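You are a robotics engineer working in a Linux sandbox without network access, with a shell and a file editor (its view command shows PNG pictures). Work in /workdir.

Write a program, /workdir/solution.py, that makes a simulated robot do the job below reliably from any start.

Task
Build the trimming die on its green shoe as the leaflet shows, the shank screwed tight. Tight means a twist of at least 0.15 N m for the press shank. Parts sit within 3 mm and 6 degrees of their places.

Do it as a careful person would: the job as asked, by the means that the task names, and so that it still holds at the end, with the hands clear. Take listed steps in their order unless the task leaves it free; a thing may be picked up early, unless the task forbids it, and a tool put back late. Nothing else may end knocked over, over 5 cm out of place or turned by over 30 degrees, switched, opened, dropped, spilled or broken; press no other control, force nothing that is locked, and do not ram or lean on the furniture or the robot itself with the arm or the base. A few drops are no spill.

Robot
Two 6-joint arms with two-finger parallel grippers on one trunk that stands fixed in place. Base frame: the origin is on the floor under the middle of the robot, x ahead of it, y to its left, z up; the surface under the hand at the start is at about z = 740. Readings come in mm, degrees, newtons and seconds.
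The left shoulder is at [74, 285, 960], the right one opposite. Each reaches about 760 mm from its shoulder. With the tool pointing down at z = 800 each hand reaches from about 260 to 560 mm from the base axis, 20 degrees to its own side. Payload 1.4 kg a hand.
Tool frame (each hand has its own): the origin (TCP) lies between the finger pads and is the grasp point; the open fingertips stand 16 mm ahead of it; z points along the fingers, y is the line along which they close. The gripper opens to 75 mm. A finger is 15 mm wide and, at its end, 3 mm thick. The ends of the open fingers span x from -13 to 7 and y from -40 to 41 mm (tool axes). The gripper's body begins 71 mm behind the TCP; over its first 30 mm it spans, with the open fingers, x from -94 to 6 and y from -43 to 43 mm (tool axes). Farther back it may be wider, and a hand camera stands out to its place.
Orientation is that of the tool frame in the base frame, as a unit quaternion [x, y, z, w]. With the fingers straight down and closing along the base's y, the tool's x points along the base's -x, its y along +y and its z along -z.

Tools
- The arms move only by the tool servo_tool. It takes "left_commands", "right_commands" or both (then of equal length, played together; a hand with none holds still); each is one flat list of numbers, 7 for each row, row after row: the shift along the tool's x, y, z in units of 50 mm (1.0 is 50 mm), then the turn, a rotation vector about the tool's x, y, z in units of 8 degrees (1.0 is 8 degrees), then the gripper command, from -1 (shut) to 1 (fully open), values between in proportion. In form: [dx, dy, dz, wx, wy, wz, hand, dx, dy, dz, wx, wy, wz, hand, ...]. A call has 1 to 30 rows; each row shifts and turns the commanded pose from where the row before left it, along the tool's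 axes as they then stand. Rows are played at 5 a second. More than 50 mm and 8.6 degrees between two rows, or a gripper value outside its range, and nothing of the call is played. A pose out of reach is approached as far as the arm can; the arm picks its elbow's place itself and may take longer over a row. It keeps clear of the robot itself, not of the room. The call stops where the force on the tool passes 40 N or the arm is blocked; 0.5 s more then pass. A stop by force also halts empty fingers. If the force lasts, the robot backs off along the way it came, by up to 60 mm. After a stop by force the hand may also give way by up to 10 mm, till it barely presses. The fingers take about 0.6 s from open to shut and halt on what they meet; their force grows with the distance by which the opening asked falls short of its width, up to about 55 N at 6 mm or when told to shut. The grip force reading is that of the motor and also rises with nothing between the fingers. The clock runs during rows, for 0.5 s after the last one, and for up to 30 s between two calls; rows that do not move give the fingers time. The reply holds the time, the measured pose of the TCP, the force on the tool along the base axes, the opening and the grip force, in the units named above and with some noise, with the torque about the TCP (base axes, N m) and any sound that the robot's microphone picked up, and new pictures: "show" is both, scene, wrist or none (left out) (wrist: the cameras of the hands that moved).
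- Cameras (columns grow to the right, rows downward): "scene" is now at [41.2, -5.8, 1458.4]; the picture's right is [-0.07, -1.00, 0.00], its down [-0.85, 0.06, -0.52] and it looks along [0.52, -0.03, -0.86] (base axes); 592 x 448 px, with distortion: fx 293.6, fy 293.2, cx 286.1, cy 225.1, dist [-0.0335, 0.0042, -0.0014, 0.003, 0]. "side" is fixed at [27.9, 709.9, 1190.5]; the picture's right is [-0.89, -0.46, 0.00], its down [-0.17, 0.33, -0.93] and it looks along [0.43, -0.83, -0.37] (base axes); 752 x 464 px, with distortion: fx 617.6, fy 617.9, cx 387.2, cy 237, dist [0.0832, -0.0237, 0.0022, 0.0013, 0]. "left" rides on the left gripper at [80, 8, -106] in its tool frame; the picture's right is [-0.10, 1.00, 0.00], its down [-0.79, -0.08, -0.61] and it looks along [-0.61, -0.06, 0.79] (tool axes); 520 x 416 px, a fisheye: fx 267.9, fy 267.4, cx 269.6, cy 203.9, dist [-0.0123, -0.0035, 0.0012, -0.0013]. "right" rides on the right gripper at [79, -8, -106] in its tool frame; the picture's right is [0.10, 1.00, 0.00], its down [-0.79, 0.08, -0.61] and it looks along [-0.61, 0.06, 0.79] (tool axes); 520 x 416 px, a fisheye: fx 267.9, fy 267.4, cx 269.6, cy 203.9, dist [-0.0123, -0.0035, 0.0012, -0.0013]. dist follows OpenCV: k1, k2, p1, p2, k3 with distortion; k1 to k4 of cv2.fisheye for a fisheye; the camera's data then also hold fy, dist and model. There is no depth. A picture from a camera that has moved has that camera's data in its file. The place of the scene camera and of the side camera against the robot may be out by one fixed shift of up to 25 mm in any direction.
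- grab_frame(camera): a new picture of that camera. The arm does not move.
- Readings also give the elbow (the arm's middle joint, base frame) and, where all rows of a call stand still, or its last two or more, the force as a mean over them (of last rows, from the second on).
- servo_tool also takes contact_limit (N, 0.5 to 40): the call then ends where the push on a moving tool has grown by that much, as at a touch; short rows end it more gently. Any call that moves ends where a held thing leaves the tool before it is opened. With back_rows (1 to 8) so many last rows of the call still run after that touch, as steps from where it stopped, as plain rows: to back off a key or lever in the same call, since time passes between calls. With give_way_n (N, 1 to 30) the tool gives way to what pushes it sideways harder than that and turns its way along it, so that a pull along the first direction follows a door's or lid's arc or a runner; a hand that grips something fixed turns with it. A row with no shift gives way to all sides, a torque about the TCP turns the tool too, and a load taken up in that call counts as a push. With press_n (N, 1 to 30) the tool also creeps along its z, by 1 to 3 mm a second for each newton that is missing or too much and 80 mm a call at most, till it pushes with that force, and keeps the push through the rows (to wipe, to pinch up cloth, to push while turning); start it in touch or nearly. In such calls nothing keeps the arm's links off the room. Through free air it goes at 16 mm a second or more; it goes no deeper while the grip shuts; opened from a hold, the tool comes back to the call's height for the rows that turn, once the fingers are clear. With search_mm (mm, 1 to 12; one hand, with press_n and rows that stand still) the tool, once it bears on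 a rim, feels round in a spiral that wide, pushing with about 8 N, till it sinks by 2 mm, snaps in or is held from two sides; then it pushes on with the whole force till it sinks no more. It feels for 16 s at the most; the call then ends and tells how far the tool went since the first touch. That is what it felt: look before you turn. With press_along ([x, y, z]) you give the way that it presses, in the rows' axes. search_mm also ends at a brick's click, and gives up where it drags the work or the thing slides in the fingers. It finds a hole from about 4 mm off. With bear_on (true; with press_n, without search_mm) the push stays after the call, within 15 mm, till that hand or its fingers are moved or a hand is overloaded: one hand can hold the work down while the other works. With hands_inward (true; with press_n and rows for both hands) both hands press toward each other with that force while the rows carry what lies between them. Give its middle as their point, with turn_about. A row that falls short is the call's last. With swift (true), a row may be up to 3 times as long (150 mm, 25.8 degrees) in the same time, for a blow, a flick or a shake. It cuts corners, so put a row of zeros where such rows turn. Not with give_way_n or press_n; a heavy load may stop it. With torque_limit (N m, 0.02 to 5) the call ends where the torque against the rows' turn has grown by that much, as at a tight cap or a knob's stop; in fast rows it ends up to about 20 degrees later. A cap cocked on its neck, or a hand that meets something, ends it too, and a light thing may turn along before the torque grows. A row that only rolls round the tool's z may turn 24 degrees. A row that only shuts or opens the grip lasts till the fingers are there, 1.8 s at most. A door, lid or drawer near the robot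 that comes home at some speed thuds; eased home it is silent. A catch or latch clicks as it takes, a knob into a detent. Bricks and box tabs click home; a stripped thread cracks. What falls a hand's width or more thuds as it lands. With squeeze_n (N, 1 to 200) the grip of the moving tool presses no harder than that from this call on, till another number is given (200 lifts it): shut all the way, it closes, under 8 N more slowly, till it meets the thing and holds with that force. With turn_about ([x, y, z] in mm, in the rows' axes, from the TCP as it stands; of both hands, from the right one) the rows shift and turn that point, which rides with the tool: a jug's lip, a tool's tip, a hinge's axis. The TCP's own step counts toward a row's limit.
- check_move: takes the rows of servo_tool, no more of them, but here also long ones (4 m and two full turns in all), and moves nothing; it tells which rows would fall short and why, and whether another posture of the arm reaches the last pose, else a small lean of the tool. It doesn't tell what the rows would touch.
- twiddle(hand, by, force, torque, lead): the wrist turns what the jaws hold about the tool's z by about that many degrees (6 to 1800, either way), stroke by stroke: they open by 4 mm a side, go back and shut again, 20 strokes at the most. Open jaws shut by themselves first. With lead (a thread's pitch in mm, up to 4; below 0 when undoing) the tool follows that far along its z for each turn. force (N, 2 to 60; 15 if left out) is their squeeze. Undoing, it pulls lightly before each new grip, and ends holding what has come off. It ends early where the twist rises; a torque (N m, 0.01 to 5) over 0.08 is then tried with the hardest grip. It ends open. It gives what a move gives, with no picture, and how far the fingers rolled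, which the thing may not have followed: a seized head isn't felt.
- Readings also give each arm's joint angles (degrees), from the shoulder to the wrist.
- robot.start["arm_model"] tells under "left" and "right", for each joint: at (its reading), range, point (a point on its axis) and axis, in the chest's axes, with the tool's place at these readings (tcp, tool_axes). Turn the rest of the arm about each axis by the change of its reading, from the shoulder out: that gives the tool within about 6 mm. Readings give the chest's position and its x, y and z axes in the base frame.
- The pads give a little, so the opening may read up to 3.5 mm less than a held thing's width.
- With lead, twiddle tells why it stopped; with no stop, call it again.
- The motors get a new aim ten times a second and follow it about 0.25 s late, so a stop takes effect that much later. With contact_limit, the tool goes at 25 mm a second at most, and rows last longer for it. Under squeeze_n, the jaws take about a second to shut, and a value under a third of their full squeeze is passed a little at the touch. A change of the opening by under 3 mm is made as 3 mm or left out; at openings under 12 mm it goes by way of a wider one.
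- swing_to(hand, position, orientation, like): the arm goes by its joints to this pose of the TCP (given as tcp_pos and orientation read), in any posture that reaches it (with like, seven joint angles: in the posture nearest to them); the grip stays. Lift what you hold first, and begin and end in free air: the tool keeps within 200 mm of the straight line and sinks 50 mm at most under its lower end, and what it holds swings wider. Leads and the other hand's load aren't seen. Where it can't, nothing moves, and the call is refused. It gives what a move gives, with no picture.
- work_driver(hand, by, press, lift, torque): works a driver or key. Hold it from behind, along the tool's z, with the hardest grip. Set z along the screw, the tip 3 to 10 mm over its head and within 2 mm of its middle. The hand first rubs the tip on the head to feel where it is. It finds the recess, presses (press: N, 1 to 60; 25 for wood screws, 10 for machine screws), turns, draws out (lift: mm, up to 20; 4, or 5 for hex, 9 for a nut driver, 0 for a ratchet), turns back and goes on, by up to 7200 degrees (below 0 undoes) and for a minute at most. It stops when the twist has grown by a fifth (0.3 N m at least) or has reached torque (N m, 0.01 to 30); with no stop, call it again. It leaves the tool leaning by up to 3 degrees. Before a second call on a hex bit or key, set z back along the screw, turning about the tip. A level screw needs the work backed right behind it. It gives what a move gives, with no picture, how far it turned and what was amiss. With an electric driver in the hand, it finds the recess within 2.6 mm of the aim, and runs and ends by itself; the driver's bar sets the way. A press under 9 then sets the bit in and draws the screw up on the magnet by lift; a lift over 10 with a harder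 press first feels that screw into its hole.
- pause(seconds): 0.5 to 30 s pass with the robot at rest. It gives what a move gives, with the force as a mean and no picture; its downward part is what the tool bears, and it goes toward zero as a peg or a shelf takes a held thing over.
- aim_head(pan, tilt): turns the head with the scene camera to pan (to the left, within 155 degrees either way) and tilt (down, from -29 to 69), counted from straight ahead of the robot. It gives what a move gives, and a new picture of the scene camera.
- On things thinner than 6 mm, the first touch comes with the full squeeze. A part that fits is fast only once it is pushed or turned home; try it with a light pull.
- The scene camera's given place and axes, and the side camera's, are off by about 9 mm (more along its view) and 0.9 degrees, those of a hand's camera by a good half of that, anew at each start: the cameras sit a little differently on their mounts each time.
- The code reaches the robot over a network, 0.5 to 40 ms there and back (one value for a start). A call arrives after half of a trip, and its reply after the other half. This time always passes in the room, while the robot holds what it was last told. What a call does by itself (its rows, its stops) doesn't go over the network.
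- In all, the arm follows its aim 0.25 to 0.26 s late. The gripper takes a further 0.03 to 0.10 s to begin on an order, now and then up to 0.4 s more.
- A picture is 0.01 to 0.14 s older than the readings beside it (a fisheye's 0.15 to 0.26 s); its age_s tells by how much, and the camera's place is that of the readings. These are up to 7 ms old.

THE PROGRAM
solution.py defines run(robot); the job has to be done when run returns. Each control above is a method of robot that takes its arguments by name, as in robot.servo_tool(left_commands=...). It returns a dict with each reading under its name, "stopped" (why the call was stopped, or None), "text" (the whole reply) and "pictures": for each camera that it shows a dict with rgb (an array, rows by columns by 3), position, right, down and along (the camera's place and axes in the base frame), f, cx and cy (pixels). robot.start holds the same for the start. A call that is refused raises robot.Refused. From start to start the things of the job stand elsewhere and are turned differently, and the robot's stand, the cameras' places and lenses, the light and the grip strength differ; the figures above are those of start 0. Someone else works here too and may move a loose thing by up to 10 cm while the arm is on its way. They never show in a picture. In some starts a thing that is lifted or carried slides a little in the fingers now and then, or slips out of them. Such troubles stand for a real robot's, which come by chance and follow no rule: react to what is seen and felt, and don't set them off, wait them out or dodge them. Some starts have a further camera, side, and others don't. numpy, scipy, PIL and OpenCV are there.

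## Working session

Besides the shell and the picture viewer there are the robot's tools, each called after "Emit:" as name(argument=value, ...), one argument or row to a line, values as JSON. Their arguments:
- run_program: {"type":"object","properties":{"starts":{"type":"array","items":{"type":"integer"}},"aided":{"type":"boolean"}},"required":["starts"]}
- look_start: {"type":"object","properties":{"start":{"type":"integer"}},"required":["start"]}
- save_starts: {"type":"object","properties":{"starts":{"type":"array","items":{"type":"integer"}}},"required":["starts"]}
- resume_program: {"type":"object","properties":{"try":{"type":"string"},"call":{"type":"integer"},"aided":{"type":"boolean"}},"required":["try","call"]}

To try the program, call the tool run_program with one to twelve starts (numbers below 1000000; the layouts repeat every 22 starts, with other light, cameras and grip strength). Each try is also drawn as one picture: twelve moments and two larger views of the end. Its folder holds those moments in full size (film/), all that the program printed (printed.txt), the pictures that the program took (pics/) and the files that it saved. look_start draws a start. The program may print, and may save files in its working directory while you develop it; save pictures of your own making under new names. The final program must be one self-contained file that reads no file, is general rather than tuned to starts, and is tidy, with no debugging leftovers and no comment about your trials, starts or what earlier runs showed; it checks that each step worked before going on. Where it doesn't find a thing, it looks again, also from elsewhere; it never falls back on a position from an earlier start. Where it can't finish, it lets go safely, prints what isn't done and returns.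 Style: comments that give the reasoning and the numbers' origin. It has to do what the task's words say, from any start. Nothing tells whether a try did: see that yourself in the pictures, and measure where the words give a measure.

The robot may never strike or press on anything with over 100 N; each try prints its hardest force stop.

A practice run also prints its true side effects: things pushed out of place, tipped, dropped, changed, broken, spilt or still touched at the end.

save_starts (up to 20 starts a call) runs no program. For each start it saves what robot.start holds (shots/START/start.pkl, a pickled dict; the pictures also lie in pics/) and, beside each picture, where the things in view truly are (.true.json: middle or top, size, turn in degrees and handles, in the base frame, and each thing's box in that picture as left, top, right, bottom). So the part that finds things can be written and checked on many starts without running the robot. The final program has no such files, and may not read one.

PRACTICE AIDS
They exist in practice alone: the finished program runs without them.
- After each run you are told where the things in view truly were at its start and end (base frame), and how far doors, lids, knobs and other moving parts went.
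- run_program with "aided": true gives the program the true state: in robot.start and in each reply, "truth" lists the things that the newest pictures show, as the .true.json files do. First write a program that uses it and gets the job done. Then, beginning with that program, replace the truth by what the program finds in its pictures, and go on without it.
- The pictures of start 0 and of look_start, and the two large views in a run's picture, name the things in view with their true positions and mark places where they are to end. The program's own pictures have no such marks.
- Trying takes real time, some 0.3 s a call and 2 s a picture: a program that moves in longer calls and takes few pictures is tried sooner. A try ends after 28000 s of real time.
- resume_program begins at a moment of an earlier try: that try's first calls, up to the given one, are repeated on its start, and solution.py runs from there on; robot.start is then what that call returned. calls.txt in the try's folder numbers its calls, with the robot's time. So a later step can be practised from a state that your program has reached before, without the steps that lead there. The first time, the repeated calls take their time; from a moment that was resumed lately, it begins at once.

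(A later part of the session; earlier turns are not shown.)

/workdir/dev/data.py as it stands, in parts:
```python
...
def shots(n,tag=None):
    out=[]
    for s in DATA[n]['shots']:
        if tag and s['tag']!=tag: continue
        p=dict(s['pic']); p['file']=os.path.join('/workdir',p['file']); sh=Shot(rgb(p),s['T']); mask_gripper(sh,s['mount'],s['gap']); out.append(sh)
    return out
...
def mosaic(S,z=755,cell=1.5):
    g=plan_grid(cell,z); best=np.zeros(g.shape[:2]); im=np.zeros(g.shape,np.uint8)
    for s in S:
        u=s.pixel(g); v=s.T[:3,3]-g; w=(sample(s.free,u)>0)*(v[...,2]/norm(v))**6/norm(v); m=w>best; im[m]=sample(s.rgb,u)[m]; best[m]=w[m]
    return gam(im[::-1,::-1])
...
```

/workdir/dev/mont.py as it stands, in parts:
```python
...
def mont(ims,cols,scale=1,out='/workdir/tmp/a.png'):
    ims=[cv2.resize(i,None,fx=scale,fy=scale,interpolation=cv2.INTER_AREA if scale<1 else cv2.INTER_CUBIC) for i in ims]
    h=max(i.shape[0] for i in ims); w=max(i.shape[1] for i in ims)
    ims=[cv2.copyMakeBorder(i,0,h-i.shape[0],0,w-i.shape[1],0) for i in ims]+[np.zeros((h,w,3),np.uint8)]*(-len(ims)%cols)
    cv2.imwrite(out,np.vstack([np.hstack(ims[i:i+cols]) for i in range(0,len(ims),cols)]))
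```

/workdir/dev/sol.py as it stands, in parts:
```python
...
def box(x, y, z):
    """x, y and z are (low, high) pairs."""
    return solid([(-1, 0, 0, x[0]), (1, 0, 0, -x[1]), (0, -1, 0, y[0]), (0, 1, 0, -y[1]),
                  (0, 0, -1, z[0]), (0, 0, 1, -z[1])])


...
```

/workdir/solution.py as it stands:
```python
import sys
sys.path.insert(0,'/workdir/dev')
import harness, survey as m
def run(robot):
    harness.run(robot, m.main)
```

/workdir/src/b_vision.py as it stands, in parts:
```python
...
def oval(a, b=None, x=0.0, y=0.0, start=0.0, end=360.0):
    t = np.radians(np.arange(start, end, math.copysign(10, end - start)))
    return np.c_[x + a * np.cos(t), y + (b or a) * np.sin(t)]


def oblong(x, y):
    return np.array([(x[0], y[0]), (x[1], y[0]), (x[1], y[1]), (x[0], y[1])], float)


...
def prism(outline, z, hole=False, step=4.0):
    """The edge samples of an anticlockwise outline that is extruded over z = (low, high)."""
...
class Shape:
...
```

```bash
cd /workdir && cat src/b_vision.py src/c_parts.py
```

```text
# ---------------------------------------------------------------------------
# Shapes and their edges in a picture
# ---------------------------------------------------------------------------

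SHARP, SMOOTH, RIM = 0, 1, 2  # a corner between two faces, a line on a round wall, a hole's rim


def oval(a, b=None, x=0.0, y=0.0, start=0.0, end=360.0):
    t = np.radians(np.arange(start, end, math.copysign(10, end - start)))
    return np.c_[x + a * np.cos(t), y + (b or a) * np.sin(t)]


def oblong(x, y):
    return np.array([(x[0], y[0]), (x[1], y[0]), (x[1], y[1]), (x[0], y[1])], float)


def edge_rows(points, along, one, other, kind):
    """Edge samples: point, direction, the normals of the two faces that meet there, kind."""
    columns = [np.broadcast_to(c, np.shape(points)) for c in (points, along, one, other)]
    return np.c_[(*columns, np.full(len(points), kind))]


def prism(outline, z, hole=False, step=4.0):
    """The edge samples of an anticlockwise outline that is extruded over z = (low, high)."""
    corners = np.c_[outline, np.zeros(len(outline))]
    sides = np.roll(corners, -1, 0) - corners
    ends = np.cumsum(norm(sides))
    along = unit(sides)
    out = np.cross(along, UP) * (-1 if hole else 1)
    count = max(14, round(ends[-1] / step))
    s = (np.arange(count) + 0.5) * ends[-1] / count
    k = np.searchsorted(ends, s)
    points = corners[k] + sides[k] + along[k] * (s - ends[k])[:, None]
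    rows = [edge_rows(points + UP * level, along[k], UP * facing, out[k], RIM if hole else SHARP)
            for level, facing in zip(z, (-1, 1))]
    count = 0 if hole else round((z[1] - z[0]) / step)
    levels = z[0] + (np.arange(count) + 0.5) * (z[1] - z[0]) / max(count, 1)
    for i, corner in enumerate(corners):
        kind = SMOOTH if angle(out[i - 1], out[i]) < 35 else SHARP
        rows.append(edge_rows(corner + UP * levels[:, None], UP, out[i - 1], out[i], kind))
    return np.vstack(rows)


class Shape:
    def __init__(self, edges, solids):
        self.edges, self.solids = np.vstack(edges), np.reshape(solids, (-1, FACES, 4))

    def seen_from(self, eye):
        """The samples that face an eye (in the shape's frame), and which of them are outline."""
        e = self.edges
        sight = unit(eye - e[:, :3])
        one, other = (sight * e[:, 6:9]).sum(1) > 0, (sight * e[:, 9:12]).sum(1) > 0
        seen = np.choose(e[:, 12].astype(int), [one | other, one != other, one])
        seen[seen] = ~hidden(self.solids, eye, e[seen, :3])
        return e[seen], ((one != other) & (e[:, 12] != RIM))[seen]


class Shot:
    """A picture, its lens and its camera's pose T (x to the right, y down, z along the view)."""

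    def __init__(self, picture, T=None):
        self.picture, self.rgb = picture, picture["rgb"]
        self.focus = np.array([picture["f"], picture.get("fy", picture["f"])])
        self.centre = np.array([picture["cx"], picture["cy"]])
        self.dist = np.asarray(picture.get("dist", np.zeros(5)), float)
        self.fisheye = picture.get("model") == "fisheye"
        axes = np.c_[picture["right"], picture["down"], picture["along"]]
        self.T = pose(Rotation.from_matrix(axes).as_matrix(), picture["position"]) if T is None else T
        self.free = np.zeros(self.rgb.shape[:2], np.uint8)  # pixels that show the room
        self.free[3:-3, 3:-3] = 1
        self.fields = {}

    def lens(self, P):
        k = self.dist
        if self.fisheye:
            r = np.hypot(P[..., 0], P[..., 1]) + 1e-9
            t = np.arctan2(r, P[..., 2])
            s = np.minimum(t * t, 2.0)
            m = P[..., :2] * (t * (1 + s * (k[0] + s * (k[1] + s * (k[2] + s * k[3])))) / r)[..., None]
        else:
            m = P[..., :2] / np.maximum(P[..., 2:], 1e-3)
            s = np.minimum((m * m).sum(-1, keepdims=True), 3.0)
            m = m * (1 + s * (k[0] + s * (k[1] + s * k[4])) + 2 * m @ k[3:1:-1, None]) + s * k[3:1:-1]
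        return m * self.focus + self.centre

    def pixel(self, points):
        return self.lens(carry(inv(self.T), points))

    def ray(self, uv):
        """Directions in the room for pixels, by iterating the lens."""
        m = (np.asarray(uv, float) - self.centre) / self.focus
        guess = m.copy()
        for _ in range(6):
            t = norm(guess)[..., None] + 1e-9
            v = np.concatenate([guess * np.sin(t) / t, np.cos(t)] if self.fisheye else [guess, t / t], -1)
            guess += m - (self.lens(v) - self.centre) / self.focus
        return unit(v) @ self.T[:3, :3].T

    def on_level(self, uv, z):
        v = self.ray(uv)
        return self.T[:3, 3] + v * ((z - self.T[2, 3]) / v[..., 2])[..., None]

    def field(self, blur):
        """Edge direction as (cos 2a, sin 2a), times a strength that saturates at 3 % a pixel."""
        if blur not in self.fields:
            if blur:
                self.fields[blur] = cv2.GaussianBlur(self.field(0), (0, 0), blur)
            else:
                light = np.log(cv2.GaussianBlur(self.rgb.astype(np.float32), (0, 0), 0.8) + 25)
                gx, gy = cv2.Sobel(light, -1, 1, 0) / 8, cv2.Sobel(light, -1, 0, 1) / 8
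                xx, yy, xy = (np.einsum("ijk,ijk->ij", a, b) for a, b in ((gx, gx), (gy, gy), (gx, gy)))
                self.fields[0] = np.dstack([xx - yy, 2 * xy]) * (self.free / (xx + yy + 0.03 ** 2))[..., None]
        return self.fields[blur]

    def agreement(self, uv, normals, blur):
        """1 where the picture has an edge with that normal, -1 where it has one across it."""
        f, x, y = sample(self.field(blur), uv), normals[..., 0], normals[..., 1]
        return f[..., 0] * (x * x - y * y) + f[..., 1] * 2 * x * y

    def nearest_edges(self, uv, normals, reach):
        """Along each normal: the offset of the best edge within reach (pixels), and its contrast."""
        offsets = np.arange(-reach - 1, reach + 1.01, 0.5)
        line = uv[:, None] + normals[:, None] * offsets[:, None]
        along = (normals[:, ::-1] * (-1, 1))[:, None]
        if "float" not in self.fields:
            self.fields["float"] = self.rgb.astype(np.float32)
        profile = sum(sample(self.fields["float"], line + k * along) for k in (-1, 0, 1)) / 3
        profile /= profile.mean(1, keepdims=True) + 25
        slope, offsets = norm(profile[:, 2:] - profile[:, :-2]), offsets[1:-1]
        before, here, after = slope[:, :-2], slope[:, 1:-1], slope[:, 2:]
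        peaks = np.where((here >= before) & (here > after), here, 0)
        k = (np.sqrt(peaks) * np.exp(-0.8 * (offsets[1:-1] / reach) ** 2)).argmax(1)
        a, b, c, peak = (v[np.arange(len(uv)), k] for v in (before, here, after, peaks))
        return offsets[k + 1] + np.clip((a - c) / (4 * (a - 2 * b + c) - 1e-9), -0.5, 0.5), peak


def sample(image, uv):
    uv = np.asarray(uv, np.float32)
    if not uv.size:
        return np.zeros(uv.shape[:-1] + image.shape[2:], image.dtype)
    grid = uv.reshape(-1, uv.shape[-2], 2)
    return cv2.remap(image, grid, None, cv2.INTER_LINEAR).reshape(uv.shape[:-1] + image.shape[2:])


class Sight:
    """The edges of a shape at pose T as a shot would show them, less what is covered."""

    def __init__(self, shot, shape, T, blockers=()):
        self.shot, eye = shot, shot.T[:3, 3]
        edges, outline = shape.seen_from(carry(inv(T), eye))
        points = carry(T, edges[:, :3])
        seen = sample(shot.free, shot.pixel(points)) > 0
        seen[seen] = ~hidden(in_the_way(blockers, eye, points), eye, points[seen], grow=1.0)
        self.share = seen.mean() if len(seen) else 0.0
        self.edges, self.outline = edges[seen], outline[seen]
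        self.place(T)

    def project(self, T, every=1):
        """Pixels and outward normals of the samples, for a pose or a stack of poses."""
        e, to_camera = self.edges[::every], inv(self.shot.T) @ T
        uv = self.shot.lens(carry(to_camera, e[:, :3]))
        along = unit(self.shot.lens(carry(to_camera, e[:, :3] + e[:, 3:6])) - uv)
        return uv, along[..., ::-1] * (1, -1)

    def place(self, T):
        """Also works out how far each sample moves along its normal for a step of the shape."""
        self.T, points = T, self.edges[:, :3]
        self.uv, normals = self.project(T)
        nudged = self.shot.pixel(carry(T, points + 0.1 * np.eye(3)[:, None]))
        gradient = ((nudged - self.uv) * normals).sum(-1).T / 0.1
        outward = self.edges[:, 9:12] + self.edges[:, 6:9] * (self.edges[:, 12:13] != RIM)
        sign = np.where((gradient * outward).sum(1, keepdims=True) < 0, -1, 1)
        self.normals, self.slopes = normals * sign, np.c_[gradient, np.cross(points, gradient)] * sign


def in_the_way(solids, eye, points):
    """Those solids that come near the lines from the eye to a bunch of points."""
    if not len(solids) or not len(points):
        return ()
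    middle = points.mean(0)
    line = np.linspace(middle, eye, 24)
    apart = (solids[..., :3] @ line.T + solids[..., 3:]).max(1).min(1)
    return solids[apart < norm(points - middle).max() + norm(eye - middle) / 46 + 2]


def spread(*sigmas):
    """The covariance of a step, from three sigmas in mm and three in degrees."""
    return np.diag((np.array(sigmas) * np.repeat([1, np.pi / 180], 3)) ** 2 + 1e-12)


def steps_poses(d):
    T = shift(*d[:, :3].T)
    T[:, :3, :3] = Rotation.from_rotvec(d[:, 3:]).as_matrix()
    return T


class Fit:
    """A shape fitted to one shot, beginning with a pose T that is as uncertain as cov.

    What the picture tells is kept as rows @ step = values with unit noise, where step leads
    from T to the true pose; Kalman filters take it in that form.
    """

    def __init__(self, shot, shape, T, cov, blockers=()):
        self.T, self.score, self.count, self.share = T, 0.0, 0, 0.0
        self.rows, self.values = np.zeros((0, 6)), np.zeros(0)
        sight = Sight(shot, shape, T, blockers)
        if len(sight.edges) < 10:
            return
        for step in self.first_guesses(sight, cov):
            self.refine(Sight(shot, shape, T @ step_pose(step), blockers), T, cov, step)

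    @staticmethod
    def first_guesses(sight, cov):
        """Tries poses about 2 pixels apart, out to 2.5 sigma, on the blurred edge field."""
        root = np.linalg.cholesky(cov + 1e-12 * np.eye(6))
        _, pixels, ways = np.linalg.svd(sight.slopes @ root / math.sqrt(len(sight.edges)), full_matrices=False)
        if pixels[0] < 0.8:
            return [np.zeros(6)]
        count = int(np.clip(np.prod(np.maximum(2.5 * pixels, 1)), 40, 8000))
        tries = np.random.default_rng(0).uniform(-2.5, 2.5, (count, 6)) * (pixels > 0.4)
        tries[0] = 0
        steps = tries @ ways @ root.T
        every = max(1, len(sight.edges) // 70)
        blur = 1.5 if count < 8000 else 2.5
        scores = np.concatenate([sight.shot.agreement(*sight.project(sight.T @ steps_poses(part), every), blur).mean(1)
                                 for part in np.array_split(steps, count // 1000 + 1)])
        scores -= 0.004 * (tries ** 2).sum(1)
        best = []
        for _ in range(2 + count // 2000):
            k = scores.argmax()
            best.append(steps[k])
            scores[norm((tries - tries[k]) * pixels) < 2] = -9
        return best

    def refine(self, sight, T, cov, step):
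        if len(sight.edges) < 10:
            return
        # Neighbouring samples share their errors: count no more than 60 of them, at 0.35 pixels.
        trust = min(1.0, 60 / len(sight.edges)) / 0.35 ** 2
        prior = np.linalg.inv(cov + 1e-12 * np.eye(6))
        for reach in (4, 3, 2, 2):
            offsets, contrast = sight.shot.nearest_edges(sight.uv, sight.normals, reach)
            J, wanted = sight.slopes, offsets + sight.slopes @ step
            for tolerance in (0.6 * reach, 0.4 * reach, 0.3 * reach):
                weights = trust * np.clip(contrast / 0.06, 0, 1) ** 2 / (1 + ((wanted - J @ step) / tolerance) ** 2) ** 2
                step = np.linalg.solve((J.T * weights) @ J + prior, (J.T * weights) @ wanted)
            sight.place(T @ step_pose(step))
        near = np.exp(-((wanted - J @ step) / 1.0) ** 2) * (contrast > 0)
        score = np.mean(near * np.maximum(sight.shot.agreement(sight.uv, sight.normals, 0), 0))
        score -= 0.002 * step @ prior @ step
        if score > self.score:
            factor = np.linalg.qr(np.c_[J, wanted] * np.sqrt(weights)[:, None], mode="r")[:6]
            self.rows, self.values = factor[:, :6], factor[:, 6]
            self.T, self.score, self.count, self.share, self.sight = sight.T, score, len(J), sight.share, sight


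def kalman(P, H, values, noise):
    """The correction of a state with covariance P, its new covariance, and the surprise (chi squared)."""
    S = H @ P @ H.T + noise
    gain = np.linalg.solve(S, H @ P).T
    P = P - gain @ H @ P
    return gain @ values, (P + P.T) / 2, values @ np.linalg.solve(S, values)


def locate(shots, shape, T, cov, blockers=(), noise=(0.4, 0.4, 0.4, 0.1, 0.1, 0.1)):
    """A shape's pose from several shots, one after the other; with its covariance and each fit's score."""
    scores = []
    for shot in shots:
        between = step_in(inv(T) @ moved_to(shot.T, T[:3, 3]))
        wobble = between @ spread(*noise) @ between.T
        fit = Fit(shot, shape, T, cov + wobble, blockers)
        scores.append(fit.score if fit.count else np.nan)
        if fit.score > 0.2:
            step, cov, _ = kalman(cov, fit.rows, fit.values, np.eye(6) + fit.rows @ wobble @ fit.rows.T)
            T = T @ step_pose(step)
    return T, cov, np.array(scores)
TABLE_TOP, MAT_TOP, SHOE_TOP = 740.0, 752.0, 784.0
DOWEL_PLACES = [(x, y) for x in (-38, 38) for y in (-25, 25)]
PILLAR_PLACES = [(-76, 0), (76, 0)]
SHOE = Shape([prism(oblong((-105, 105), (-55, 55)), (-32, 0), step=7),
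              prism(oval(30.5, 10.8), (-32, 0), hole=True),
              *[prism(oval(6.3, x=x, y=y), (-32, 0), hole=True) for x, y in DOWEL_PLACES],
              *[prism(oval(8.3, x=x, y=y), (-32, 0), hole=True) for x, y in PILLAR_PLACES]],
             [box((-105, 105), (-55, 55), (-32, 0))])
```

```bash
cd /workdir && cat src/d_arm.py
```

```text
# ---------------------------------------------------------------------------
# The gripper, in its tool frame. The fingertips and the body are from the robot's
# description; the outline of the fingers and the camera's bracket are from pictures.
# ---------------------------------------------------------------------------

TIP, WIDE_OPEN = 16.0, 75.0
FINGER = np.array([(TIP, -5, 2.2), (-13, -27, 7.5), (-50, -77, 23.1), (-64, -98, 23.1)])  # z, -x end, thickness
FINGER_EDGE = 7.0  # its +x end, which faces the camera
HAND = np.array([box((-98, 8), (-46, 46), (-170, -58)), box((0, 102), (-22, 22), (-134, -104))])


def finger_corners(gap, side):
    return np.array([[(x, side * (gap / 2 + t), z) for x in (FINGER_EDGE, end) for t in (0, thick)]
                     for z, end, thick in FINGER])


def finger_shape(gap):
    """The edges that the hand's camera sees against the room: outer side, inner slope and tip."""
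    rows = []
    for side in (-1, 1):
        c = finger_corners(gap, side)
        for a, b in ((c[0, 1], c[1, 1]), (c[1, 1], c[2, 1]), (c[0, 2], 0.2 * c[0, 2] + 0.8 * c[1, 2])):
            rows.append(edge_rows(np.linspace(a, b, 14)[2:-2], unit(b - a), (1, 0, 0), (0, side, 0), SHARP))
        tip = np.linspace(c[0, 0], c[0, 1], 6)[1:-1] - 2.1 * UP  # its corner is rounded off
        rows.append(edge_rows(tip, (0, 1, 0), (1, 0, 0), (0, 0, 1), SHARP))
    return Shape(rows, [])


def camera_mount(side):
    """The hand camera's nominal pose in the tool frame, as the pictures' data give it."""
    return shift(79.5, 7.4 * side, -106.1) @ rz(5.6 * side) @ ry(-37.76) @ rz(90)


def mask_gripper(shot, mount, gap):
    """Takes the hand's own fingers and body out of a shot, with 2 pixels to spare."""
    pieces = [c[i:i + 2].reshape(-1, 3) for c in (finger_corners(gap, -1), finger_corners(gap, 1)) for i in range(3)]
    pieces += [np.array([(x, y, z) for x in (-90, 9) for y in (y0, y0 + 25) for z in (-60, -170)])
               for y0 in range(-50, 50, 25)]
    own = np.zeros_like(shot.free)
    for points in pieces:
        points = np.r_[points, ((points[:, None] + points) / 2).reshape(-1, 3)]
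        uv = shot.lens(carry(inv(mount), points))
        cv2.fillConvexPoly(own, cv2.convexHull(np.round(uv).astype(np.int32)), 1)
    shot.free[cv2.dilate(own, np.ones((5, 5))) > 0] = 0
    rows, columns = np.indices(own.shape)
    shot.free[np.hypot(columns - shot.centre[0], rows - shot.centre[1]) > LENS_CIRCLE * shot.focus[0]] = 0


LENS_CIRCLE = 1.0  # radians from the view's middle to the black corners of a fisheye picture

# ---------------------------------------------------------------------------
# Calibration. The hand lies degrees away from where the motors read it, so one Kalman
# filter learns both arms' errors from pictures of the shoe, whose place it learns too.
# ---------------------------------------------------------------------------

# For each arm, six numbers of each kind. The means and sigmas come from fitting this model
# to pictures of the shoe from all over the bench.
ARM_ERRORS = (
    ([0] * 6, [0.9, 0.7, 0.7, 2.5, 2.5, 2.8]),                                     # joint offsets
    ([0] * 6, [0.03, 0.03, 0.04, 0.05, 0.05, 0.05]),                               # the rest, at this posture
    ([0, 0.045, -0.03, 0.48, 0.37, 0], [0.001, 0.03, 0.04, 0.15, 0.12, 0.2]),      # sag, degrees a N m
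    ([-0.15, -0.04, 0, 0.01, -0.04, -0.03], [0.03] * 6),                           # play, by way of travel
    ([0, 0, 0, 0.04, 0.07, 0], [0.001, 0.001, 0.001, 0.06, 0.06, 0.06]),           # play, by side of the weight
    ([0] * 6, [3, 3, 6, 0.006, 0.006, 0.006]),                                     # the camera on its mount
    ([0, 0, 3, 0, -0.009, 0], [8, 4, 3, 0.006, 0.006, 0.0001]),                    # the arm on the trunk
)
PER_ARM = 6 * len(ARM_ERRORS)
POSTURE_MEMORY = 40.0  # degrees of joint travel over which the "rest" is forgotten
SHOT_NOISE = spread(0.12, 0.12, 0.12, 0.04, 0.04, 0.04)  # of a camera's pose, from rounded readings


class Calibration:
    def __init__(self):
        means, sigmas = (np.tile(np.ravel([e[i] for e in ARM_ERRORS]), 2) for i in (0, 1))
        self.x, self.P = np.r_[means, 0.0, 0.0, 0.0], np.diag(np.r_[sigmas, 1, 1, 1] ** 2)

    @staticmethod
    def block(side, kind):
        first = (0 if side > 0 else PER_ARM) + 6 * kind
        return slice(first, first + 6)

    @staticmethod
    def causes(side, q, way):
        weight = gravity_torque(side, q)
        return np.array([np.ones(6), np.ones(6), weight, way, np.tanh(weight / 0.03)])

    def error(self, side, q, way):
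        """True joint angles less the read ones."""
        return sum(self.x[self.block(side, k)] * cause for k, cause in enumerate(self.causes(side, q, way)))

    def mount(self, side):
        return camera_mount(side) @ step_pose(self.x[self.block(side, 5)])

    def stand(self, side):
        """Takes the frame in which the arm reads its pose to the room's."""
        return shift(*arm_base(side)) @ step_pose(self.x[self.block(side, 6)]) @ shift(*-arm_base(side))

    def camera(self, side, q, way):
        return self.stand(side) @ tool_pose(side, q + self.error(side, q, way)) @ self.mount(side)

    def shoe(self):
        return shift(*self.x[-3:-1], SHOE_TOP) @ rz(self.x[-1])

    def set_shoe(self, T, mm, degrees):
        self.x[-3:] = *T[:2, 3], heading(T[:3, 0])
        self.P[-3:], self.P[:, -3:] = 0, 0
        self.P[-3:, -3:] = np.diag([mm, mm, degrees]) ** 2

    def travelled(self, side, degrees):
        rest, keep = self.block(side, 1), math.exp(-degrees / POSTURE_MEMORY)
        self.x[rest] *= keep
        self.P[rest] *= keep
        self.P[:, rest] *= keep
        self.P[rest, rest] += (1 - keep ** 2) * np.diag(ARM_ERRORS[1][1]) ** 2

    def camera_slopes(self, side, q, way):
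        """The camera's step, in its own axes, for a unit of each state."""
        G = np.zeros((6, len(self.x)))
        J = step_in(inv(self.mount(side))) @ jacobian(side, q + self.error(side, q, way))
        for k, cause in enumerate(self.causes(side, q, way)):
            G[:, self.block(side, k)] = J * cause
        G[:, self.block(side, 5)] = np.eye(6)
        G[:, self.block(side, 6)] = step_in(inv(self.camera(side, q, way)) @ shift(*arm_base(side)))
        return G

    def learn(self, fit, G, noise):
        """Takes in a fit whose shape steps by G for a unit of each state, unless it is too strange."""
        change, P, surprise = kalman(self.P, fit.rows @ G, fit.values,
                                     np.eye(len(fit.rows)) + fit.rows @ noise @ fit.rows.T)
        if surprise < 40:
            self.x, self.P = self.x + change, P
        return surprise < 40

    def learn_from_shoe(self, arm, shot, blockers=()):
        to_shoe = step_in(inv(self.shoe()) @ shot.T)
        G = -to_shoe @ self.camera_slopes(arm.side, arm.q, arm.way)
        G[:2, -3:-1], G[5, -1] = self.shoe()[:2, :2].T, np.pi / 180
        noise = to_shoe @ SHOT_NOISE @ to_shoe.T
        fit = Fit(shot, SHOE, self.shoe(), G @ self.P @ G.T + noise, blockers)
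        fit.used = fit.score > 0.4 and fit.count > 50 and self.learn(fit, G, noise)
        shot.T = arm.camera()
        return fit

    def learn_from_fingers(self, arm, shot):
        mount = self.mount(arm.side)
        G = np.zeros((6, len(self.x)))
        G[:, self.block(arm.side, 5)] = -step_in(mount)
        noise = spread(0.4, 0.15, 0.4, 0.3, 0.3, 0.3)
        fit = Fit(Shot(shot.picture, np.eye(4)), finger_shape(arm.gap), inv(mount), G @ self.P @ G.T + noise)
        return fit.score > 0.5 and self.learn(fit, G, noise)


# ---------------------------------------------------------------------------
# Moving an arm
# ---------------------------------------------------------------------------

# Friction makes each joint trail its command by this many degrees, on the side it came from.
LAG = np.array([0.2, 0.7, 0.58, 0.4, 0.4, 0.4])
ROW_MM, ROW_DEGREES, ROWS_PER_CALL = 44.0, 7.6, 30  # a little under the limits of servo_tool
ROW_UNITS = np.repeat([50.0, math.radians(8)], 3)


class Arm:
    def __init__(self, robot, name, calibration):
        self.robot, self.name, self.side, self.calibration = robot, name, SIDES[name], calibration
        self.q, self.grip = None, 1.0
        self.read(robot.start)
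        self.aim = self.q.copy()  # the joint angles of the commanded pose, which is never reported
        self.hints = np.zeros(6)

    def read(self, reply):
        reading = lambda key: np.array(reply[f"{self.name}_{key}"], float)
        T = pose(Rotation.from_quat(reading("orientation")).as_matrix(), reading("tcp_pos"))
        q = np.delete(reading("joint angles"), 2)
        # The pose and the joint angles are both rounded; blend them by their precision.
        J, miss = jacobian(self.side, q), step_of(inv(tool_pose(self.side, q)) @ T)
        q = q + kalman(0.04 ** 2 * np.eye(6), J, miss, spread(0.1, 0.1, 0.1, 0.07, 0.07, 0.07))[0]
        if self.q is not None:
            self.calibration.travelled(self.side, norm(q - self.q))
        self.q, self.reply = q, reply
        self.gap, self.force = float(reading("finger_gap")), reading("ft_force")

    @property
    def way(self):
        """For each joint, from -1 to 1, which way the motor pulls against its friction."""
        return np.clip((self.aim - self.q) / LAG, -1, 1)

    def joints(self):
        return self.q + self.calibration.error(self.side, self.q, self.way)

    def links(self, q):
        stand = self.calibration.stand(self.side)
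        return [stand @ F for F in links(self.side, q)]

    def joints_for(self, T):
        return joints_for(self.side, inv(self.calibration.stand(self.side)) @ T)

    def tool(self):
        return self.links(self.joints())[6]

    def camera(self):
        return self.calibration.camera(self.side, self.q, self.way)

    def play(self, aims, rest=0, **options):
        """Sends one row for each set of commanded joint angles, then rows that stand still."""
        poses = tool_pose(self.side, np.vstack([self.aim, *aims]))
        rows = []
        for whole in inv(poses[:-1]) @ poses[1:]:
            step = step_of(whole)
            count = math.ceil(max(norm(step[:3]) / 49.5, math.degrees(norm(step[3:])) / 8.5, 0.1))
            parts = steps_poses(np.linspace(0, step, count + 1))
            rows += [np.r_[step_of(part) / ROW_UNITS, self.grip] for part in inv(parts[:-1]) @ parts[1:]]
        rows += [np.r_[np.zeros(6), self.grip]] * rest
        for first in range(0, len(rows), ROWS_PER_CALL):
            commands = np.ravel(rows[first:first + ROWS_PER_CALL]).tolist()
            self.read(self.robot.servo_tool(**{f"{self.name}_commands": commands}, **options))
            if self.reply["stopped"] or any("out of reach" in key for key in self.reply):
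                self.aim, self.hints = self.q.copy(), np.zeros(6)
                return False
        self.aim = aims[-1] if len(aims) else self.aim
        return True

    def follow(self, path, pace=1.0, rest=0, **options):
        """Moves along straight lines between true joint angles, at that share of the top speed."""
        path = np.vstack([self.joints(), *path])
        fine = np.vstack([path[:1]] + [np.linspace(a, b, 13)[1:] for a, b in zip(path, path[1:])])
        poses = tool_pose(self.side, fine)
        steps = inv(poses[:-1]) @ poses[1:]
        length = np.r_[0, np.cumsum(np.maximum(norm(steps[:, :3, 3]) / ROW_MM, np.degrees(
            Rotation.from_matrix(steps[:, :3, :3]).magnitude()) / ROW_DEGREES) + 1e-9)]
        # Short rows at both ends keep the arm from overshooting and leave room for the lag.
        count = math.ceil(length[-1] / pace + 1.3)
        speeds = np.minimum(1, np.minimum(0.4 + 0.4 * np.arange(count), 0.3 + 0.35 * np.arange(count)[::-1]) / pace)
        marks = np.cumsum(speeds) / speeds.sum() * length[-1]
        rows = np.array([np.interp(marks, length, column) for column in fine.T]).T
        way, turned, aims, travel = self.way, path[0], [], np.zeros(6)
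        for q in rows:
            turning = abs(q - turned) > STILL
            travel = np.where(turning, np.where(np.sign(q - turned) == way, travel, 0) + abs(q - turned), travel)
            way, turned = np.where(turning, np.sign(q - turned), way), np.where(turning, q, turned)
            read = q - self.calibration.error(self.side, q, way)
            aims.append(read - self.calibration.error(self.side, read, way) + (q - read) + LAG * way)
        done = self.play(aims, rest, **options)
        if done:
            # A joint that has run some way trails by about its lag, which hints where its command is.
            self.hints += travel > 2 * LAG
            self.aim = self.aim + (travel > 2 * LAG) * (self.q + LAG * way - self.aim) / np.clip(self.hints + 1, 2, 7)
        return done

    def set_grip(self, gap, rest=3, **options):
        self.grip = float(np.clip(2 * gap / WIDE_OPEN - 1, -1, 1))
        self.play([], rest, **options)

    def shoot(self):
        picture = self.robot.grab_frame(camera=self.name)["pictures"][self.name]
        shot = Shot(picture, self.camera())
        shot.taken = self.side, self.q, self.way
        mask_gripper(shot, self.calibration.mount(self.side), self.gap)
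        return shot


STILL = np.array([0.03, 0.06, 0.06, 0.08, 0.1, 0.15])  # joint moves too small to be worth making
```

```bash
cd /workdir && cat src/e_space.py src/f_find.py dev/survey.py dev/harness.py dev/data.py build.py
```

```text
# ---------------------------------------------------------------------------
# Clearance and routes
# ---------------------------------------------------------------------------


def hand_balls(gap):
    """The gripper as balls (x, y, z, radius), close enough together that no pin fits between."""
    balls = []
    for z in np.r_[TIP - 1.2, 11, 6, 0, np.arange(-7, -60, -8.0)]:
        end, thick = (np.interp(-z, -FINGER[:, 0], FINGER[:, k]) for k in (1, 2))
        r = thick / 2
        xs = np.linspace(FINGER_EDGE - 0.8 * r, end + r, max(3, round((FINGER_EDGE - end) / (5 + r))))
        balls += [(x, side * (gap / 2 + r), z, r) for x in xs for side in (-1, 1)]
    balls += [(x, y, -76, 18) for x in np.linspace(-82, -9, 4) for y in np.linspace(-32, 32, 4)]
    balls += [(-44, 0, z, 36) for z in (-105, -135, -166)]
    balls += [(x, 0, -122, 12) for x in (0, 22, 44, 66)] + [(88, y, -119, 17) for y in (-8, 8)]
    return np.array(balls)


def ball_clearance(solids, T, balls):
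    return (distance_to(solids, carry(T, balls[:, :3])) - balls[:, 3]).min(-1)


def arm_clearance(arm, q, solids, balls):
    """The least room around the hand's balls, and around the wrist and forearm (45 mm thick)."""
    F = arm.links(q)
    wrist, elbow = F[3][..., :3, 3], F[2][..., :3, 3]
    limb = np.stack([F[4][..., :3, 3], wrist, 0.7 * wrist + 0.3 * elbow, 0.4 * wrist + 0.6 * elbow], -2)
    return np.minimum(ball_clearance(solids, F[6], balls), distance_to(solids, limb).min(-1) - 45)


def travel(a, b):
    """The effort of a joint move, in degrees of the big joints."""
    return norm((a - b) * (1, 1, 1, 0.6, 0.6, 0.4))


def route(arm, goal, solids, balls, margin=14.0):
    """Joint angles that take the arm to the goal and pass the solids by the margin, or None."""
    def clear(a, b, room_at_ends):
        moves = carry(arm.links(np.array([a, (a + b) / 2, b]))[6], balls[::4, :3])
        count = int(norm(np.diff(moves, axis=0)).max(1).sum() / 16) + 3
        t = np.linspace(0, 1, count)
        # Next to an end that is tight itself, only ask that the room opens up on the way.
        wanted = np.minimum(margin, np.minimum(room_at_ends[0] + 2 * t * count, room_at_ends[1] + 2 * (1 - t) * count))
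        return all((arm_clearance(arm, a + t[part, None] * (b - a), solids, balls) > wanted[part] - 1).all()
                   for part in (slice(count // 2 % 4, None, 4), slice(None)))

    def ways_up(q):
        T, room = arm.links(q)[6], arm_clearance(arm, q, solids, balls)
        inward = unit((arm_base(arm.side) - T[:3, 3]) * (1, 1, 0))
        offsets = np.array([UP * up + inward * back for up, back in
                            ((35, 0), (80, 0), (80, 60), (140, 0), (140, 100), (210, 60), (210, 180), (40, 120))])
        raised = arm.joints_for(shift(*offsets.T) @ T)
        return [(q, room)] + [(v, margin) for v in raised[joint_room(raised) > 1] if clear(q, v, (room, margin))]

    start = arm.joints()
    ends = arm_clearance(arm, np.array([start, goal]), solids, balls)
    if clear(start, goal, ends):
        return [goal]
    ups, downs = ways_up(start), ways_up(goal)
    pairs = sorted(((a, b) for a in ups for b in downs),
                   key=lambda p: travel(start, p[0][0]) + travel(p[0][0], p[1][0]) + travel(p[1][0], goal))
    for (a, room_a), (b, room_b) in pairs:
        if clear(a, b, (room_a, room_b)):
            return [a, b, goal]
    for (a, room_a), (b, room_b) in pairs[::-1]:
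        over = np.r_[(a[0] + b[0]) / 2, 0, 85, 80, (a[4:] + b[4:]) / 2]  # drawn in and high up
        if clear(a, over, (room_a, margin)) and clear(over, b, (margin, room_b)):
            return [a, over, b, goal]
    return None


def tilted(yaw, pitch, roll=0.0):
    """A tool pointing down, turned by yaw, its fingers swung away from the camera's side by pitch."""
    return rz(yaw) @ ry(-np.asarray(pitch, float)) @ rx(roll) @ DOWN


def viewpoints(arm, target, ranges, aside=15.0, count=1500):
    """Random postures whose camera has the target well clear of the fingers; with the camera's places."""
    rng = np.random.default_rng(1)
    towards = heading(target - arm_base(arm.side))
    T = tilted(towards + rng.uniform(-115, 115, count), rng.uniform(-40, 50, count), rng.uniform(-30, 30, count))
    camera = T @ arm.calibration.mount(arm.side)
    sight = camera @ ry(rng.uniform(-aside, aside, count)) @ rx(rng.uniform(18, 28, count))
    eyes = target - sight[:, :3, 2] * rng.uniform(*ranges, (count, 1))
    q = arm.joints_for(moved_to(T, eyes - camera[:, :3, 3]))
    good = joint_room(q) > 6
    return q[good], eyes[good]
# ---------------------------------------------------------------------------
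# Finding things
# ---------------------------------------------------------------------------

BENCH_X, BENCH_Y = (150.0, 830.0), (-620.0, 620.0)  # what the two arms can reach of the bench


def plan_grid(cell, z):
    x, y = np.meshgrid(np.arange(*BENCH_X, cell), np.arange(*BENCH_Y, cell), indexing="ij")
    return np.dstack([x, y, np.full_like(x, z)])


def find_shoe(shot):
    """The shoe is the greenest patch of its size, greener than the mat around it; its edges then fix it."""
    cell = 4.0
    grid = plan_grid(cell, SHOE_TOP)
    light = np.log(sample(shot.rgb, shot.pixel(grid)).astype(np.float32) + 12)
    green = light[..., 1] - (light[..., 0] * 2 + light[..., 2]) / 3
    span = np.arange(-140, 141, cell)
    best = (-1.0,)
    for yaw in range(0, 180, 6):
        local = abs(np.dstack(np.meshgrid(span, span, indexing="ij")) @ rz(yaw)[:2, :2])
        inside, around = (local < (105, 55)).all(2), (local < (125, 75)).all(2)
        scores = cv2.filter2D(green, -1, inside / inside.sum() - 0.7 * (around ^ inside) / (around ^ inside).sum())
        best = max(best, (scores.max(), yaw, *grid.reshape(-1, 3)[scores.argmax()]))
    return Fit(shot, SHOE, shift(*best[2:]) @ rz(best[1]), spread(9, 9, 3, 1, 1, 5))
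from harness import *; from sol import *
def main(robot):
    cal=Calibration(); arms=[Arm(robot,n,cal) for n in SIDES]
    park=np.array([-60,5,80,80,90,0.])
    for a in arms: a.follow([park])
    f=find_shoe(Shot(robot.aim_head(pan=0,tilt=58)['pictures']['scene'])); log('shoe',f.T[:3,3],heading(f.T[:3,0]),f.score)
    cal.set_shoe(f.T,15,2.5); S=cal.shoe()[:3,3]
    solids=np.array([box((-500,2000),(-2000,2000),(0,900)),box((S[0]+70,2000),(S[1]-220,S[1]+220),(0,975))]); balls=hand_balls(75)
    states=[]
    def go(a,q):
        p=route(a,q,solids,balls)
        if p is None: log('no route'); return False
        if not a.follow(p,rest=3): log('STOP',a.reply['stopped'],a.reply['text'][-200:])
        return True
    def shoot(a,tag):
        s=a.shoot(); states.append((robot.n,a.name,tag,a.q.copy(),a.way.copy(),a.gap)); return s
    for a in arms:
        q,eyes=viewpoints(a,S,(200,430),25)
        ok=(arm_clearance(a,q,solids,balls)>15)&(angle(eyes-S,UP)<52)&(eyes[:,0]<S[0]+40); q,eyes=q[ok],eyes[ok]
        pick=[np.argmin(angle(eyes-S,UP)+abs(norm(eyes-S)-300)/5)]
        while len(pick)<8: pick.append(norm(q[:,None]-q[pick]).min(1).argmax())
        order=[pick.pop(0)]
        while pick: k=min(pick,key=lambda k:travel(q[k],q[order[-1]])); pick.remove(k); order.append(k)
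        for i,k in enumerate(order):
            if not go(a,q[k]): continue
            if i==1: a.set_grip(20,rest=5)
            s=shoot(a,'cal'); r=cal.learn_from_fingers(a,s) if i<2 else None; s.T=a.camera(); f=cal.learn_from_shoe(a,s)
            log(a.name,i,r,'%.2f'%f.score,f.count,f.used,step_of(inv(cal.shoe())@f.T)[:3],'miss',a.joints()-q[k])
            if i==1: a.grip=1.
        for x,y,ex,ey in ((290,130,290,130),(290,430,290,430),(430,450,400,520),(600,450,520,470),(720,330,560,330),(560,200,500,230),(430,280,330,280),(400,20,380,60),(640,60,480,140)):
            tgt=np.array([x,y*a.side,752.]); q,eyes=viewpoints(a,tgt,(280,380),12,3000)
            ok=arm_clearance(a,q,solids,balls)>15; q,eyes=q[ok],eyes[ok]
            if not len(q): log('none',x,y); continue
            k=np.argmin(norm(eyes-(ex,ey*a.side,1050))+.3*travel(q,a.q))
            if go(a,q[k]):
                s=shoot(a,'survey'); f=cal.learn_from_shoe(a,s); log(a.name,(x,y),eyes[k],'%.2f'%f.score,f.count,f.used)
        go(a,park)
    robot.grab_frame(camera='scene')
    pickle.dump((states,cal.x,cal.P),open('states.pkl','wb')); print('shoe',cal.x[-3:])
import os
os.environ['OPENBLAS_NUM_THREADS']='1'
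import pickle, glob, time, traceback, sys, numpy as np, cv2
np.set_printoptions(precision=2,suppress=True,linewidth=200)
LOG=None
def log(*a):
    global LOG
    if LOG is None: LOG=open('log.txt','w')
    print(*a,file=LOG,flush=True)
def strip(r):
    r=dict(r); r['pictures']={c:{k:v for k,v in p.items() if k!='rgb'} for c,p in r.get('pictures',{}).items()}; return r
class Rec:
    def __init__(s,robot):
        s.robot=robot; s.start=robot.start; s.Refused=robot.Refused; s.n=0; s.f=open('log.pkl','wb'); s.last=robot.start
        pickle.dump(('start',{},robot.start),s.f)
    def __getattr__(s,name):
        if name.startswith('_'): raise AttributeError(name)
        def call(**k):
            r=getattr(s.robot,name)(**k); s.n+=1
            if 'clock' in r: s.last=r
            pickle.dump((name,k,strip(r)),s.f); s.f.flush(); return r
        return call
def records(folder):
    f=open(folder+'/log.pkl','rb'); out=[]
    try:
        while True: out.append(pickle.load(f))
    except (EOFError,pickle.UnpicklingError): pass
    files={c:[p for p in sorted(glob.glob(f'{folder}/pics/*_{c}.png'),key=lambda p:int(os.path.basename(p).split('_')[0])) if not os.path.basename(p).startswith('000_')] for c in('left','right','scene','side')}
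    need={c:sum(c in r['pictures'] for n,k,r in out[1:]) for c in files}
    for c in files: files[c]=files[c][len(files[c])-need[c]:]
    for n,k,r in out[1:]:
        for c,p in r['pictures'].items(): p['file']=files[c].pop(0)
    return out
def rgb(p):
    p=dict(p)
    if 'rgb' not in p: p['rgb']=cv2.imread(p['file'])[:,:,::-1].copy()
    return p
class Done(BaseException): pass
class Replay:
    class Refused(Exception): pass
    def __init__(s,folder,n=0):
        s.L=records(folder); s.start=s.L[0][2]; s.n=n; s.last=s.start
    def __getattr__(s,name):
        if name.startswith('_'): raise AttributeError(name)
        def call(**k):
            s.n+=1
            if s.n>=len(s.L) or s.L[s.n][0]!=name: raise Done('%d %s'%(s.n,name))
            r=dict(s.L[s.n][2]); r['pictures']={c:rgb(p) for c,p in r['pictures'].items()}
            if 'clock' in r: s.last=r
            return r
        return call
def run(robot,main):
    r=Rec(robot)
    try: main(r)
    except Exception: log(traceback.format_exc()); print(traceback.format_exc()[-600:])
    print('calls',r.n,'clock',r.last['clock'],'cpu %.0f'%time.process_time())
import sys; sys.path[:0]=['/workdir','/workdir/dev']
from harness import *; from sol import *; from common import *; from mont import mont
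DATA=pickle.load(open('/workdir/tmp/survey.pkl','rb'))
def shots(n,tag=None):
    out=[]
    for s in DATA[n]['shots']:
        if tag and s['tag']!=tag: continue
        p=dict(s['pic']); p['file']=os.path.join('/workdir',p['file']); sh=Shot(rgb(p),s['T']); mask_gripper(sh,s['mount'],s['gap']); out.append(sh)
    return out
def gam(im,g=.7): return np.ascontiguousarray((255*(im[:,:,::-1]/255.)**g).astype(np.uint8))
def mosaic(S,z=755,cell=1.5):
    g=plan_grid(cell,z); best=np.zeros(g.shape[:2]); im=np.zeros(g.shape,np.uint8)
    for s in S:
        u=s.pixel(g); v=s.T[:3,3]-g; w=(sample(s.free,u)>0)*(v[...,2]/norm(v))**6/norm(v); m=w>best; im[m]=sample(s.rgb,u)[m]; best[m]=w[m]
    return gam(im[::-1,::-1])
def crop(sh,p,r=30,k=4,T=None):
    u=sh.pixel(np.array([p],float))[0]; o=np.round(u).astype(int)-r
    im=cv2.warpAffine(sh.rgb,np.float32([[k,0,-o[0]*k+(k-1)/2],[0,k,-o[1]*k+(k-1)/2]]),(2*r*k,2*r*k),flags=cv2.INTER_CUBIC)
    return gam(im),lambda uv:np.round((uv-o)*k+(k-1)/2).astype(int)
def plan(S,T,w,h,res=.25,step=10,k=6,maxel=50):
    g=np.stack(np.meshgrid(np.arange(-w/2,w/2,res),np.arange(h/2,-h/2,-res),[0.]),-1)[:,:,0]; P=carry(T,g.reshape(-1,3)).reshape(g.shape); p=T[:3,3]
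    c=[s for s in S if sample(s.free,s.pixel(P[::20,::20])).mean()>.9 and angle(s.T[:3,3]-p,T[:3,2])<maxel]; c.sort(key=lambda s:norm(s.T[:3,3]-p))
    im=gam(np.mean([cv2.remap(s.rgb,s.pixel(P).astype(np.float32),None,cv2.INTER_CUBIC) for s in c[:k]],0))
    for v in range(-int(w/2/step)*step,int(w/2)+1,step):
        x=int(round((v+w/2)/res)); im[::3,min(x,im.shape[1]-1)]=(0,0,255); cv2.putText(im,str(v),(x,10),0,.35,(0,0,255))
    for v in range(-int(h/2/step)*step,int(h/2)+1,step):
        y=int(round((h/2-v)/res)); im[min(y,im.shape[0]-1),::3]=(0,0,255); cv2.putText(im,str(v),(0,y),0,.35,(0,0,255))
    return im
def dims(make,p,items,iters=3,sig=3.):
    """items: (shot,T,cov). Sample count must not change with p."""
    p=np.array(p,float); p0=p.copy()
    for it in range(iters):
        sh0=make(p); D=np.array([(make(p+v*1e-3).edges[:,:3]-sh0.edges[:,:3])/1e-3 for v in np.eye(len(p))]); D[abs(D)>30]=0
        sh0.edges=np.c_[sh0.edges,np.arange(len(sh0.edges))]
        H=np.eye(len(p))/np.square(sig); b=(p0-p)/np.square(sig); sc=[]
        for shot,T,cov in items:
            f=Fit(shot,sh0,T,cov)
            if f.score<.25: continue
            s=f.sight; o,c=shot.nearest_edges(s.uv,s.normals,2); w=np.clip(c/.06,0,1)/(1+(o/.7)**2)/.5; sc.append(f.score)
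            B=(D[:,s.edges[:,13].astype(int)]*s.slopes[:,:3]).sum(2).T*w[:,None]; A=s.slopes*w[:,None]; y=(o+s.slopes@step_of(inv(T)@f.T))*w
            K=np.linalg.inv(A.T@A+np.linalg.inv(cov)); H+=B.T@B-B.T@A@K@A.T@B; b+=B.T@y-B.T@A@K@A.T@y
        p+=np.linalg.solve(H,b)
    return p,len(sc),round(float(np.mean(sc)),2)
def near(S,p,k=5,el=65):
    p=np.array(p,float); c=[s for s in S if sample(s.free,s.pixel(p+np.array([[0,0,0],[15,15,0],[-15,15,0],[15,-15,0],[-15,-15,0]]))).all() and angle(s.T[:3,3]-p,UP)<el]
    return sorted(c,key=lambda s:norm(s.T[:3,3]-p))[:k]
def draw(shot,shape,T,r=30,k=4,blockers=()):
    im,m=crop(shot,carry(T,shape.edges[:,:3].mean(0)),r,k); s=Sight(shot,shape,T,blockers)
    for u in m(s.uv): cv2.circle(im,tuple(u),1,(255,0,255),-1)
    return im
import glob,sys,os,shutil,time
src='\n\n'.join(open(f).read().rstrip('\n')+'\n' for f in sorted(glob.glob('/workdir/src/*.py')))
open('/workdir/dev/sol.py','w').write(src)
if len(sys.argv)>1:
    if sys.argv[1]=='final': open('/workdir/solution.py','w').write(src)
    else: open('/workdir/solution.py','w').write("import sys\nsys.path.insert(0,'/workdir/dev')\nimport harness, %s as m\ndef run(robot):\n    harness.run(robot, m.main)\n"%sys.argv[1])
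print(src.count('\n'),'lines')
```

```bash
cd /workdir && cat common.py && cat tmp/c6.py && ls tmp | tr '\n' ' ' && ls runs | tr '\n' ' ' && cat dev/mont.py
```

```text
import pickle, json, glob, numpy as np, cv2
def load(n): return pickle.load(open(f'/workdir/shots/{n}/start.pkl','rb'))
def truth(n):
    out={}
    for f in glob.glob(f'/workdir/shots/{n}/pics/*.true.json'):
        for t in json.load(open(f))['things']:
            out[(t['name'],tuple(t['centre']))]=t
    return sorted(out.values(), key=lambda t:t['name'])
import sys; sys.path[:0]=['/workdir','/workdir/tmp']
from c2 import *; from common import *
data={}
for d in sorted(glob.glob('runs/0*/states.pkl')):
    d=os.path.dirname(d); n=int(d.split('start')[1]); L=records(d); states=pickle.load(open(d+'/states.pkl','rb'))[0]
    t=[t for t in truth(n) if t['name']=='die shoe'][0]; tr=np.r_[t['centre'][:2],t['yaw']%180]
    cal=Calibration(); cal.set_shoe(shift(*tr[:2])@rz(tr[2]),.3,.3); cnt={}; sc=[]
    class A:
        def camera(a): return cal.camera(a.side,a.q,a.way)
    for k,h,tag,q,way,gap in states:
        a=A(); a.side,a.q,a.way,a.gap=SIDES[h],q,way,gap; cal.travelled(a.side,100); cnt[h]=cnt.get(h,0)+1
        sh=Shot(rgb(L[k][2]['pictures'][h]))
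        if cnt[h]<3 and not cal.learn_from_fingers(a,sh): print('fingers failed',n,h)
        sh.T=a.camera(); mask_gripper(sh,cal.mount(a.side),gap); f=cal.learn_from_shoe(a,sh)
        if tag=='cal' and not f.used: print('unused',n,h,cnt[h],'%.2f'%f.score,f.count)
    for s in(1,-1): cal.travelled(s,1000)
    data[n]=dict(shoe=cal.shoe(),x=cal.x,P=cal.P,shots=[dict(pic=L[k][2]['pictures'][h],T=cal.camera(SIDES[h],q,way),mount=cal.mount(SIDES[h]),gap=gap,tag=tag,side=SIDES[h]) for k,h,tag,q,way,gap in states])
pickle.dump(data,open('tmp/survey.pkl','wb'))
a.png b.png c1.py c2.py c3.py c4.py c5.py c6.py d1.py g0.py g1.py g2.py k0.py k1.py k2.py k3.py pnp.pkl recs.pkl side0.png side1.png side2.png side3.png survey.pkl t.py v0.py v1.py v2.py 003_start0 004_start0 005_start13 006_start13 006_start4 006_start7 007_start13 008_start13 009_start0 009_start1 009_start10 009_start2 009_start3 009_start4 009_start5 009_start6 009_start7 009_start8 009_start9 010_start0 010_start1 010_start10 010_start11 010_start12 010_start14 010_start3 010_start5 011_start15 011_start16 011_start17 011_start18 011_start19 011_start20 011_start21 import sys,glob,cv2,numpy as np
def mont(ims,cols,scale=1,out='/workdir/tmp/a.png'):
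    ims=[cv2.resize(i,None,fx=scale,fy=scale,interpolation=cv2.INTER_AREA if scale<1 else cv2.INTER_CUBIC) for i in ims]
    h=max(i.shape[0] for i in ims); w=max(i.shape[1] for i in ims)
    ims=[cv2.copyMakeBorder(i,0,h-i.shape[0],0,w-i.shape[1],0) for i in ims]+[np.zeros((h,w,3),np.uint8)]*(-len(ims)%cols)
    cv2.imwrite(out,np.vstack([np.hstack(ims[i:i+cols]) for i in range(0,len(ims),cols)]))
```

View /workdir/start0/pics/000_side.png

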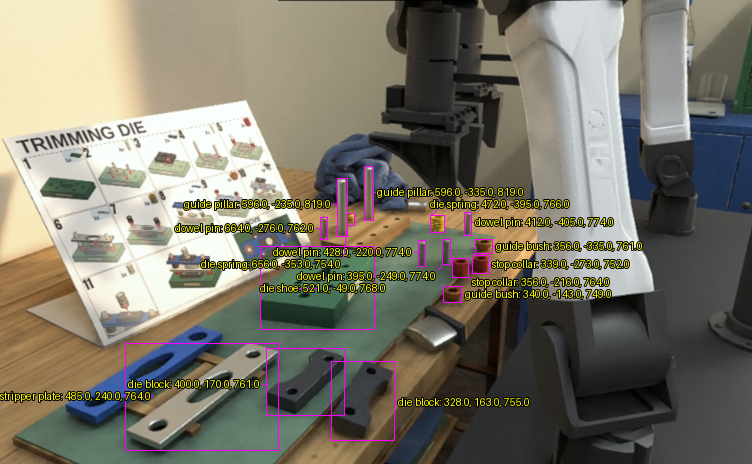

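```bash
cd /workdir && cat > src/c_parts.py <<'E'
TABLE_TOP, MAT_TOP, SHOE_TOP = 740.0, 752.0, 784.0
DOWEL_PLACES = [(x, y) for x in (-38, 38) for y in (-25, 25)]
PILLAR_PLACES = [(-76, 0), (76, 0)]
SHOE = Shape([prism(oblong((-104.95, 104.95), (-54.9, 54.9)), (-31, 0), step=7),
              prism(oval(30.3, 10.5), (-31, 0), hole=True),
              *[prism(oval(6.0, x=x, y=y), (-31, 0), hole=True) for x, y in DOWEL_PLACES],
              *[prism(oval(8.0, x=x, y=y), (-31, 0), hole=True) for x, y in PILLAR_PLACES]],
             [box((-105, 105), (-55, 55), (-32, 0))])
E
python3 build.py && head -5 tmp/c2.py && time python3 tmp/c6.py && cat > tmp/m1.py <<'E'
import sys; sys.path[:0]=['/workdir/dev']
from data import *
mont([mosaic(shots(int(n)),cell=1.25) for n in sys.argv[1:]],1)
E
python3 tmp/m1.py 0 5
```

```text
925 lines
import sys; sys.path[:0]=['/workdir','/workdir/dev']
from harness import *; from sol import *
def solve(R,tr,k1=1,k2=1):
    cal=Calibration(); cal.x[-3:]=tr; m=cal.x.copy(); sig=np.sqrt(np.diag(cal.P)); sig[-3:]=.3
    rest=np.diag(np.multiply(ARM_ERRORS[1][1],k1))**2
real	0m24.691s
user	0m22.824s
sys	0m1.100s
```

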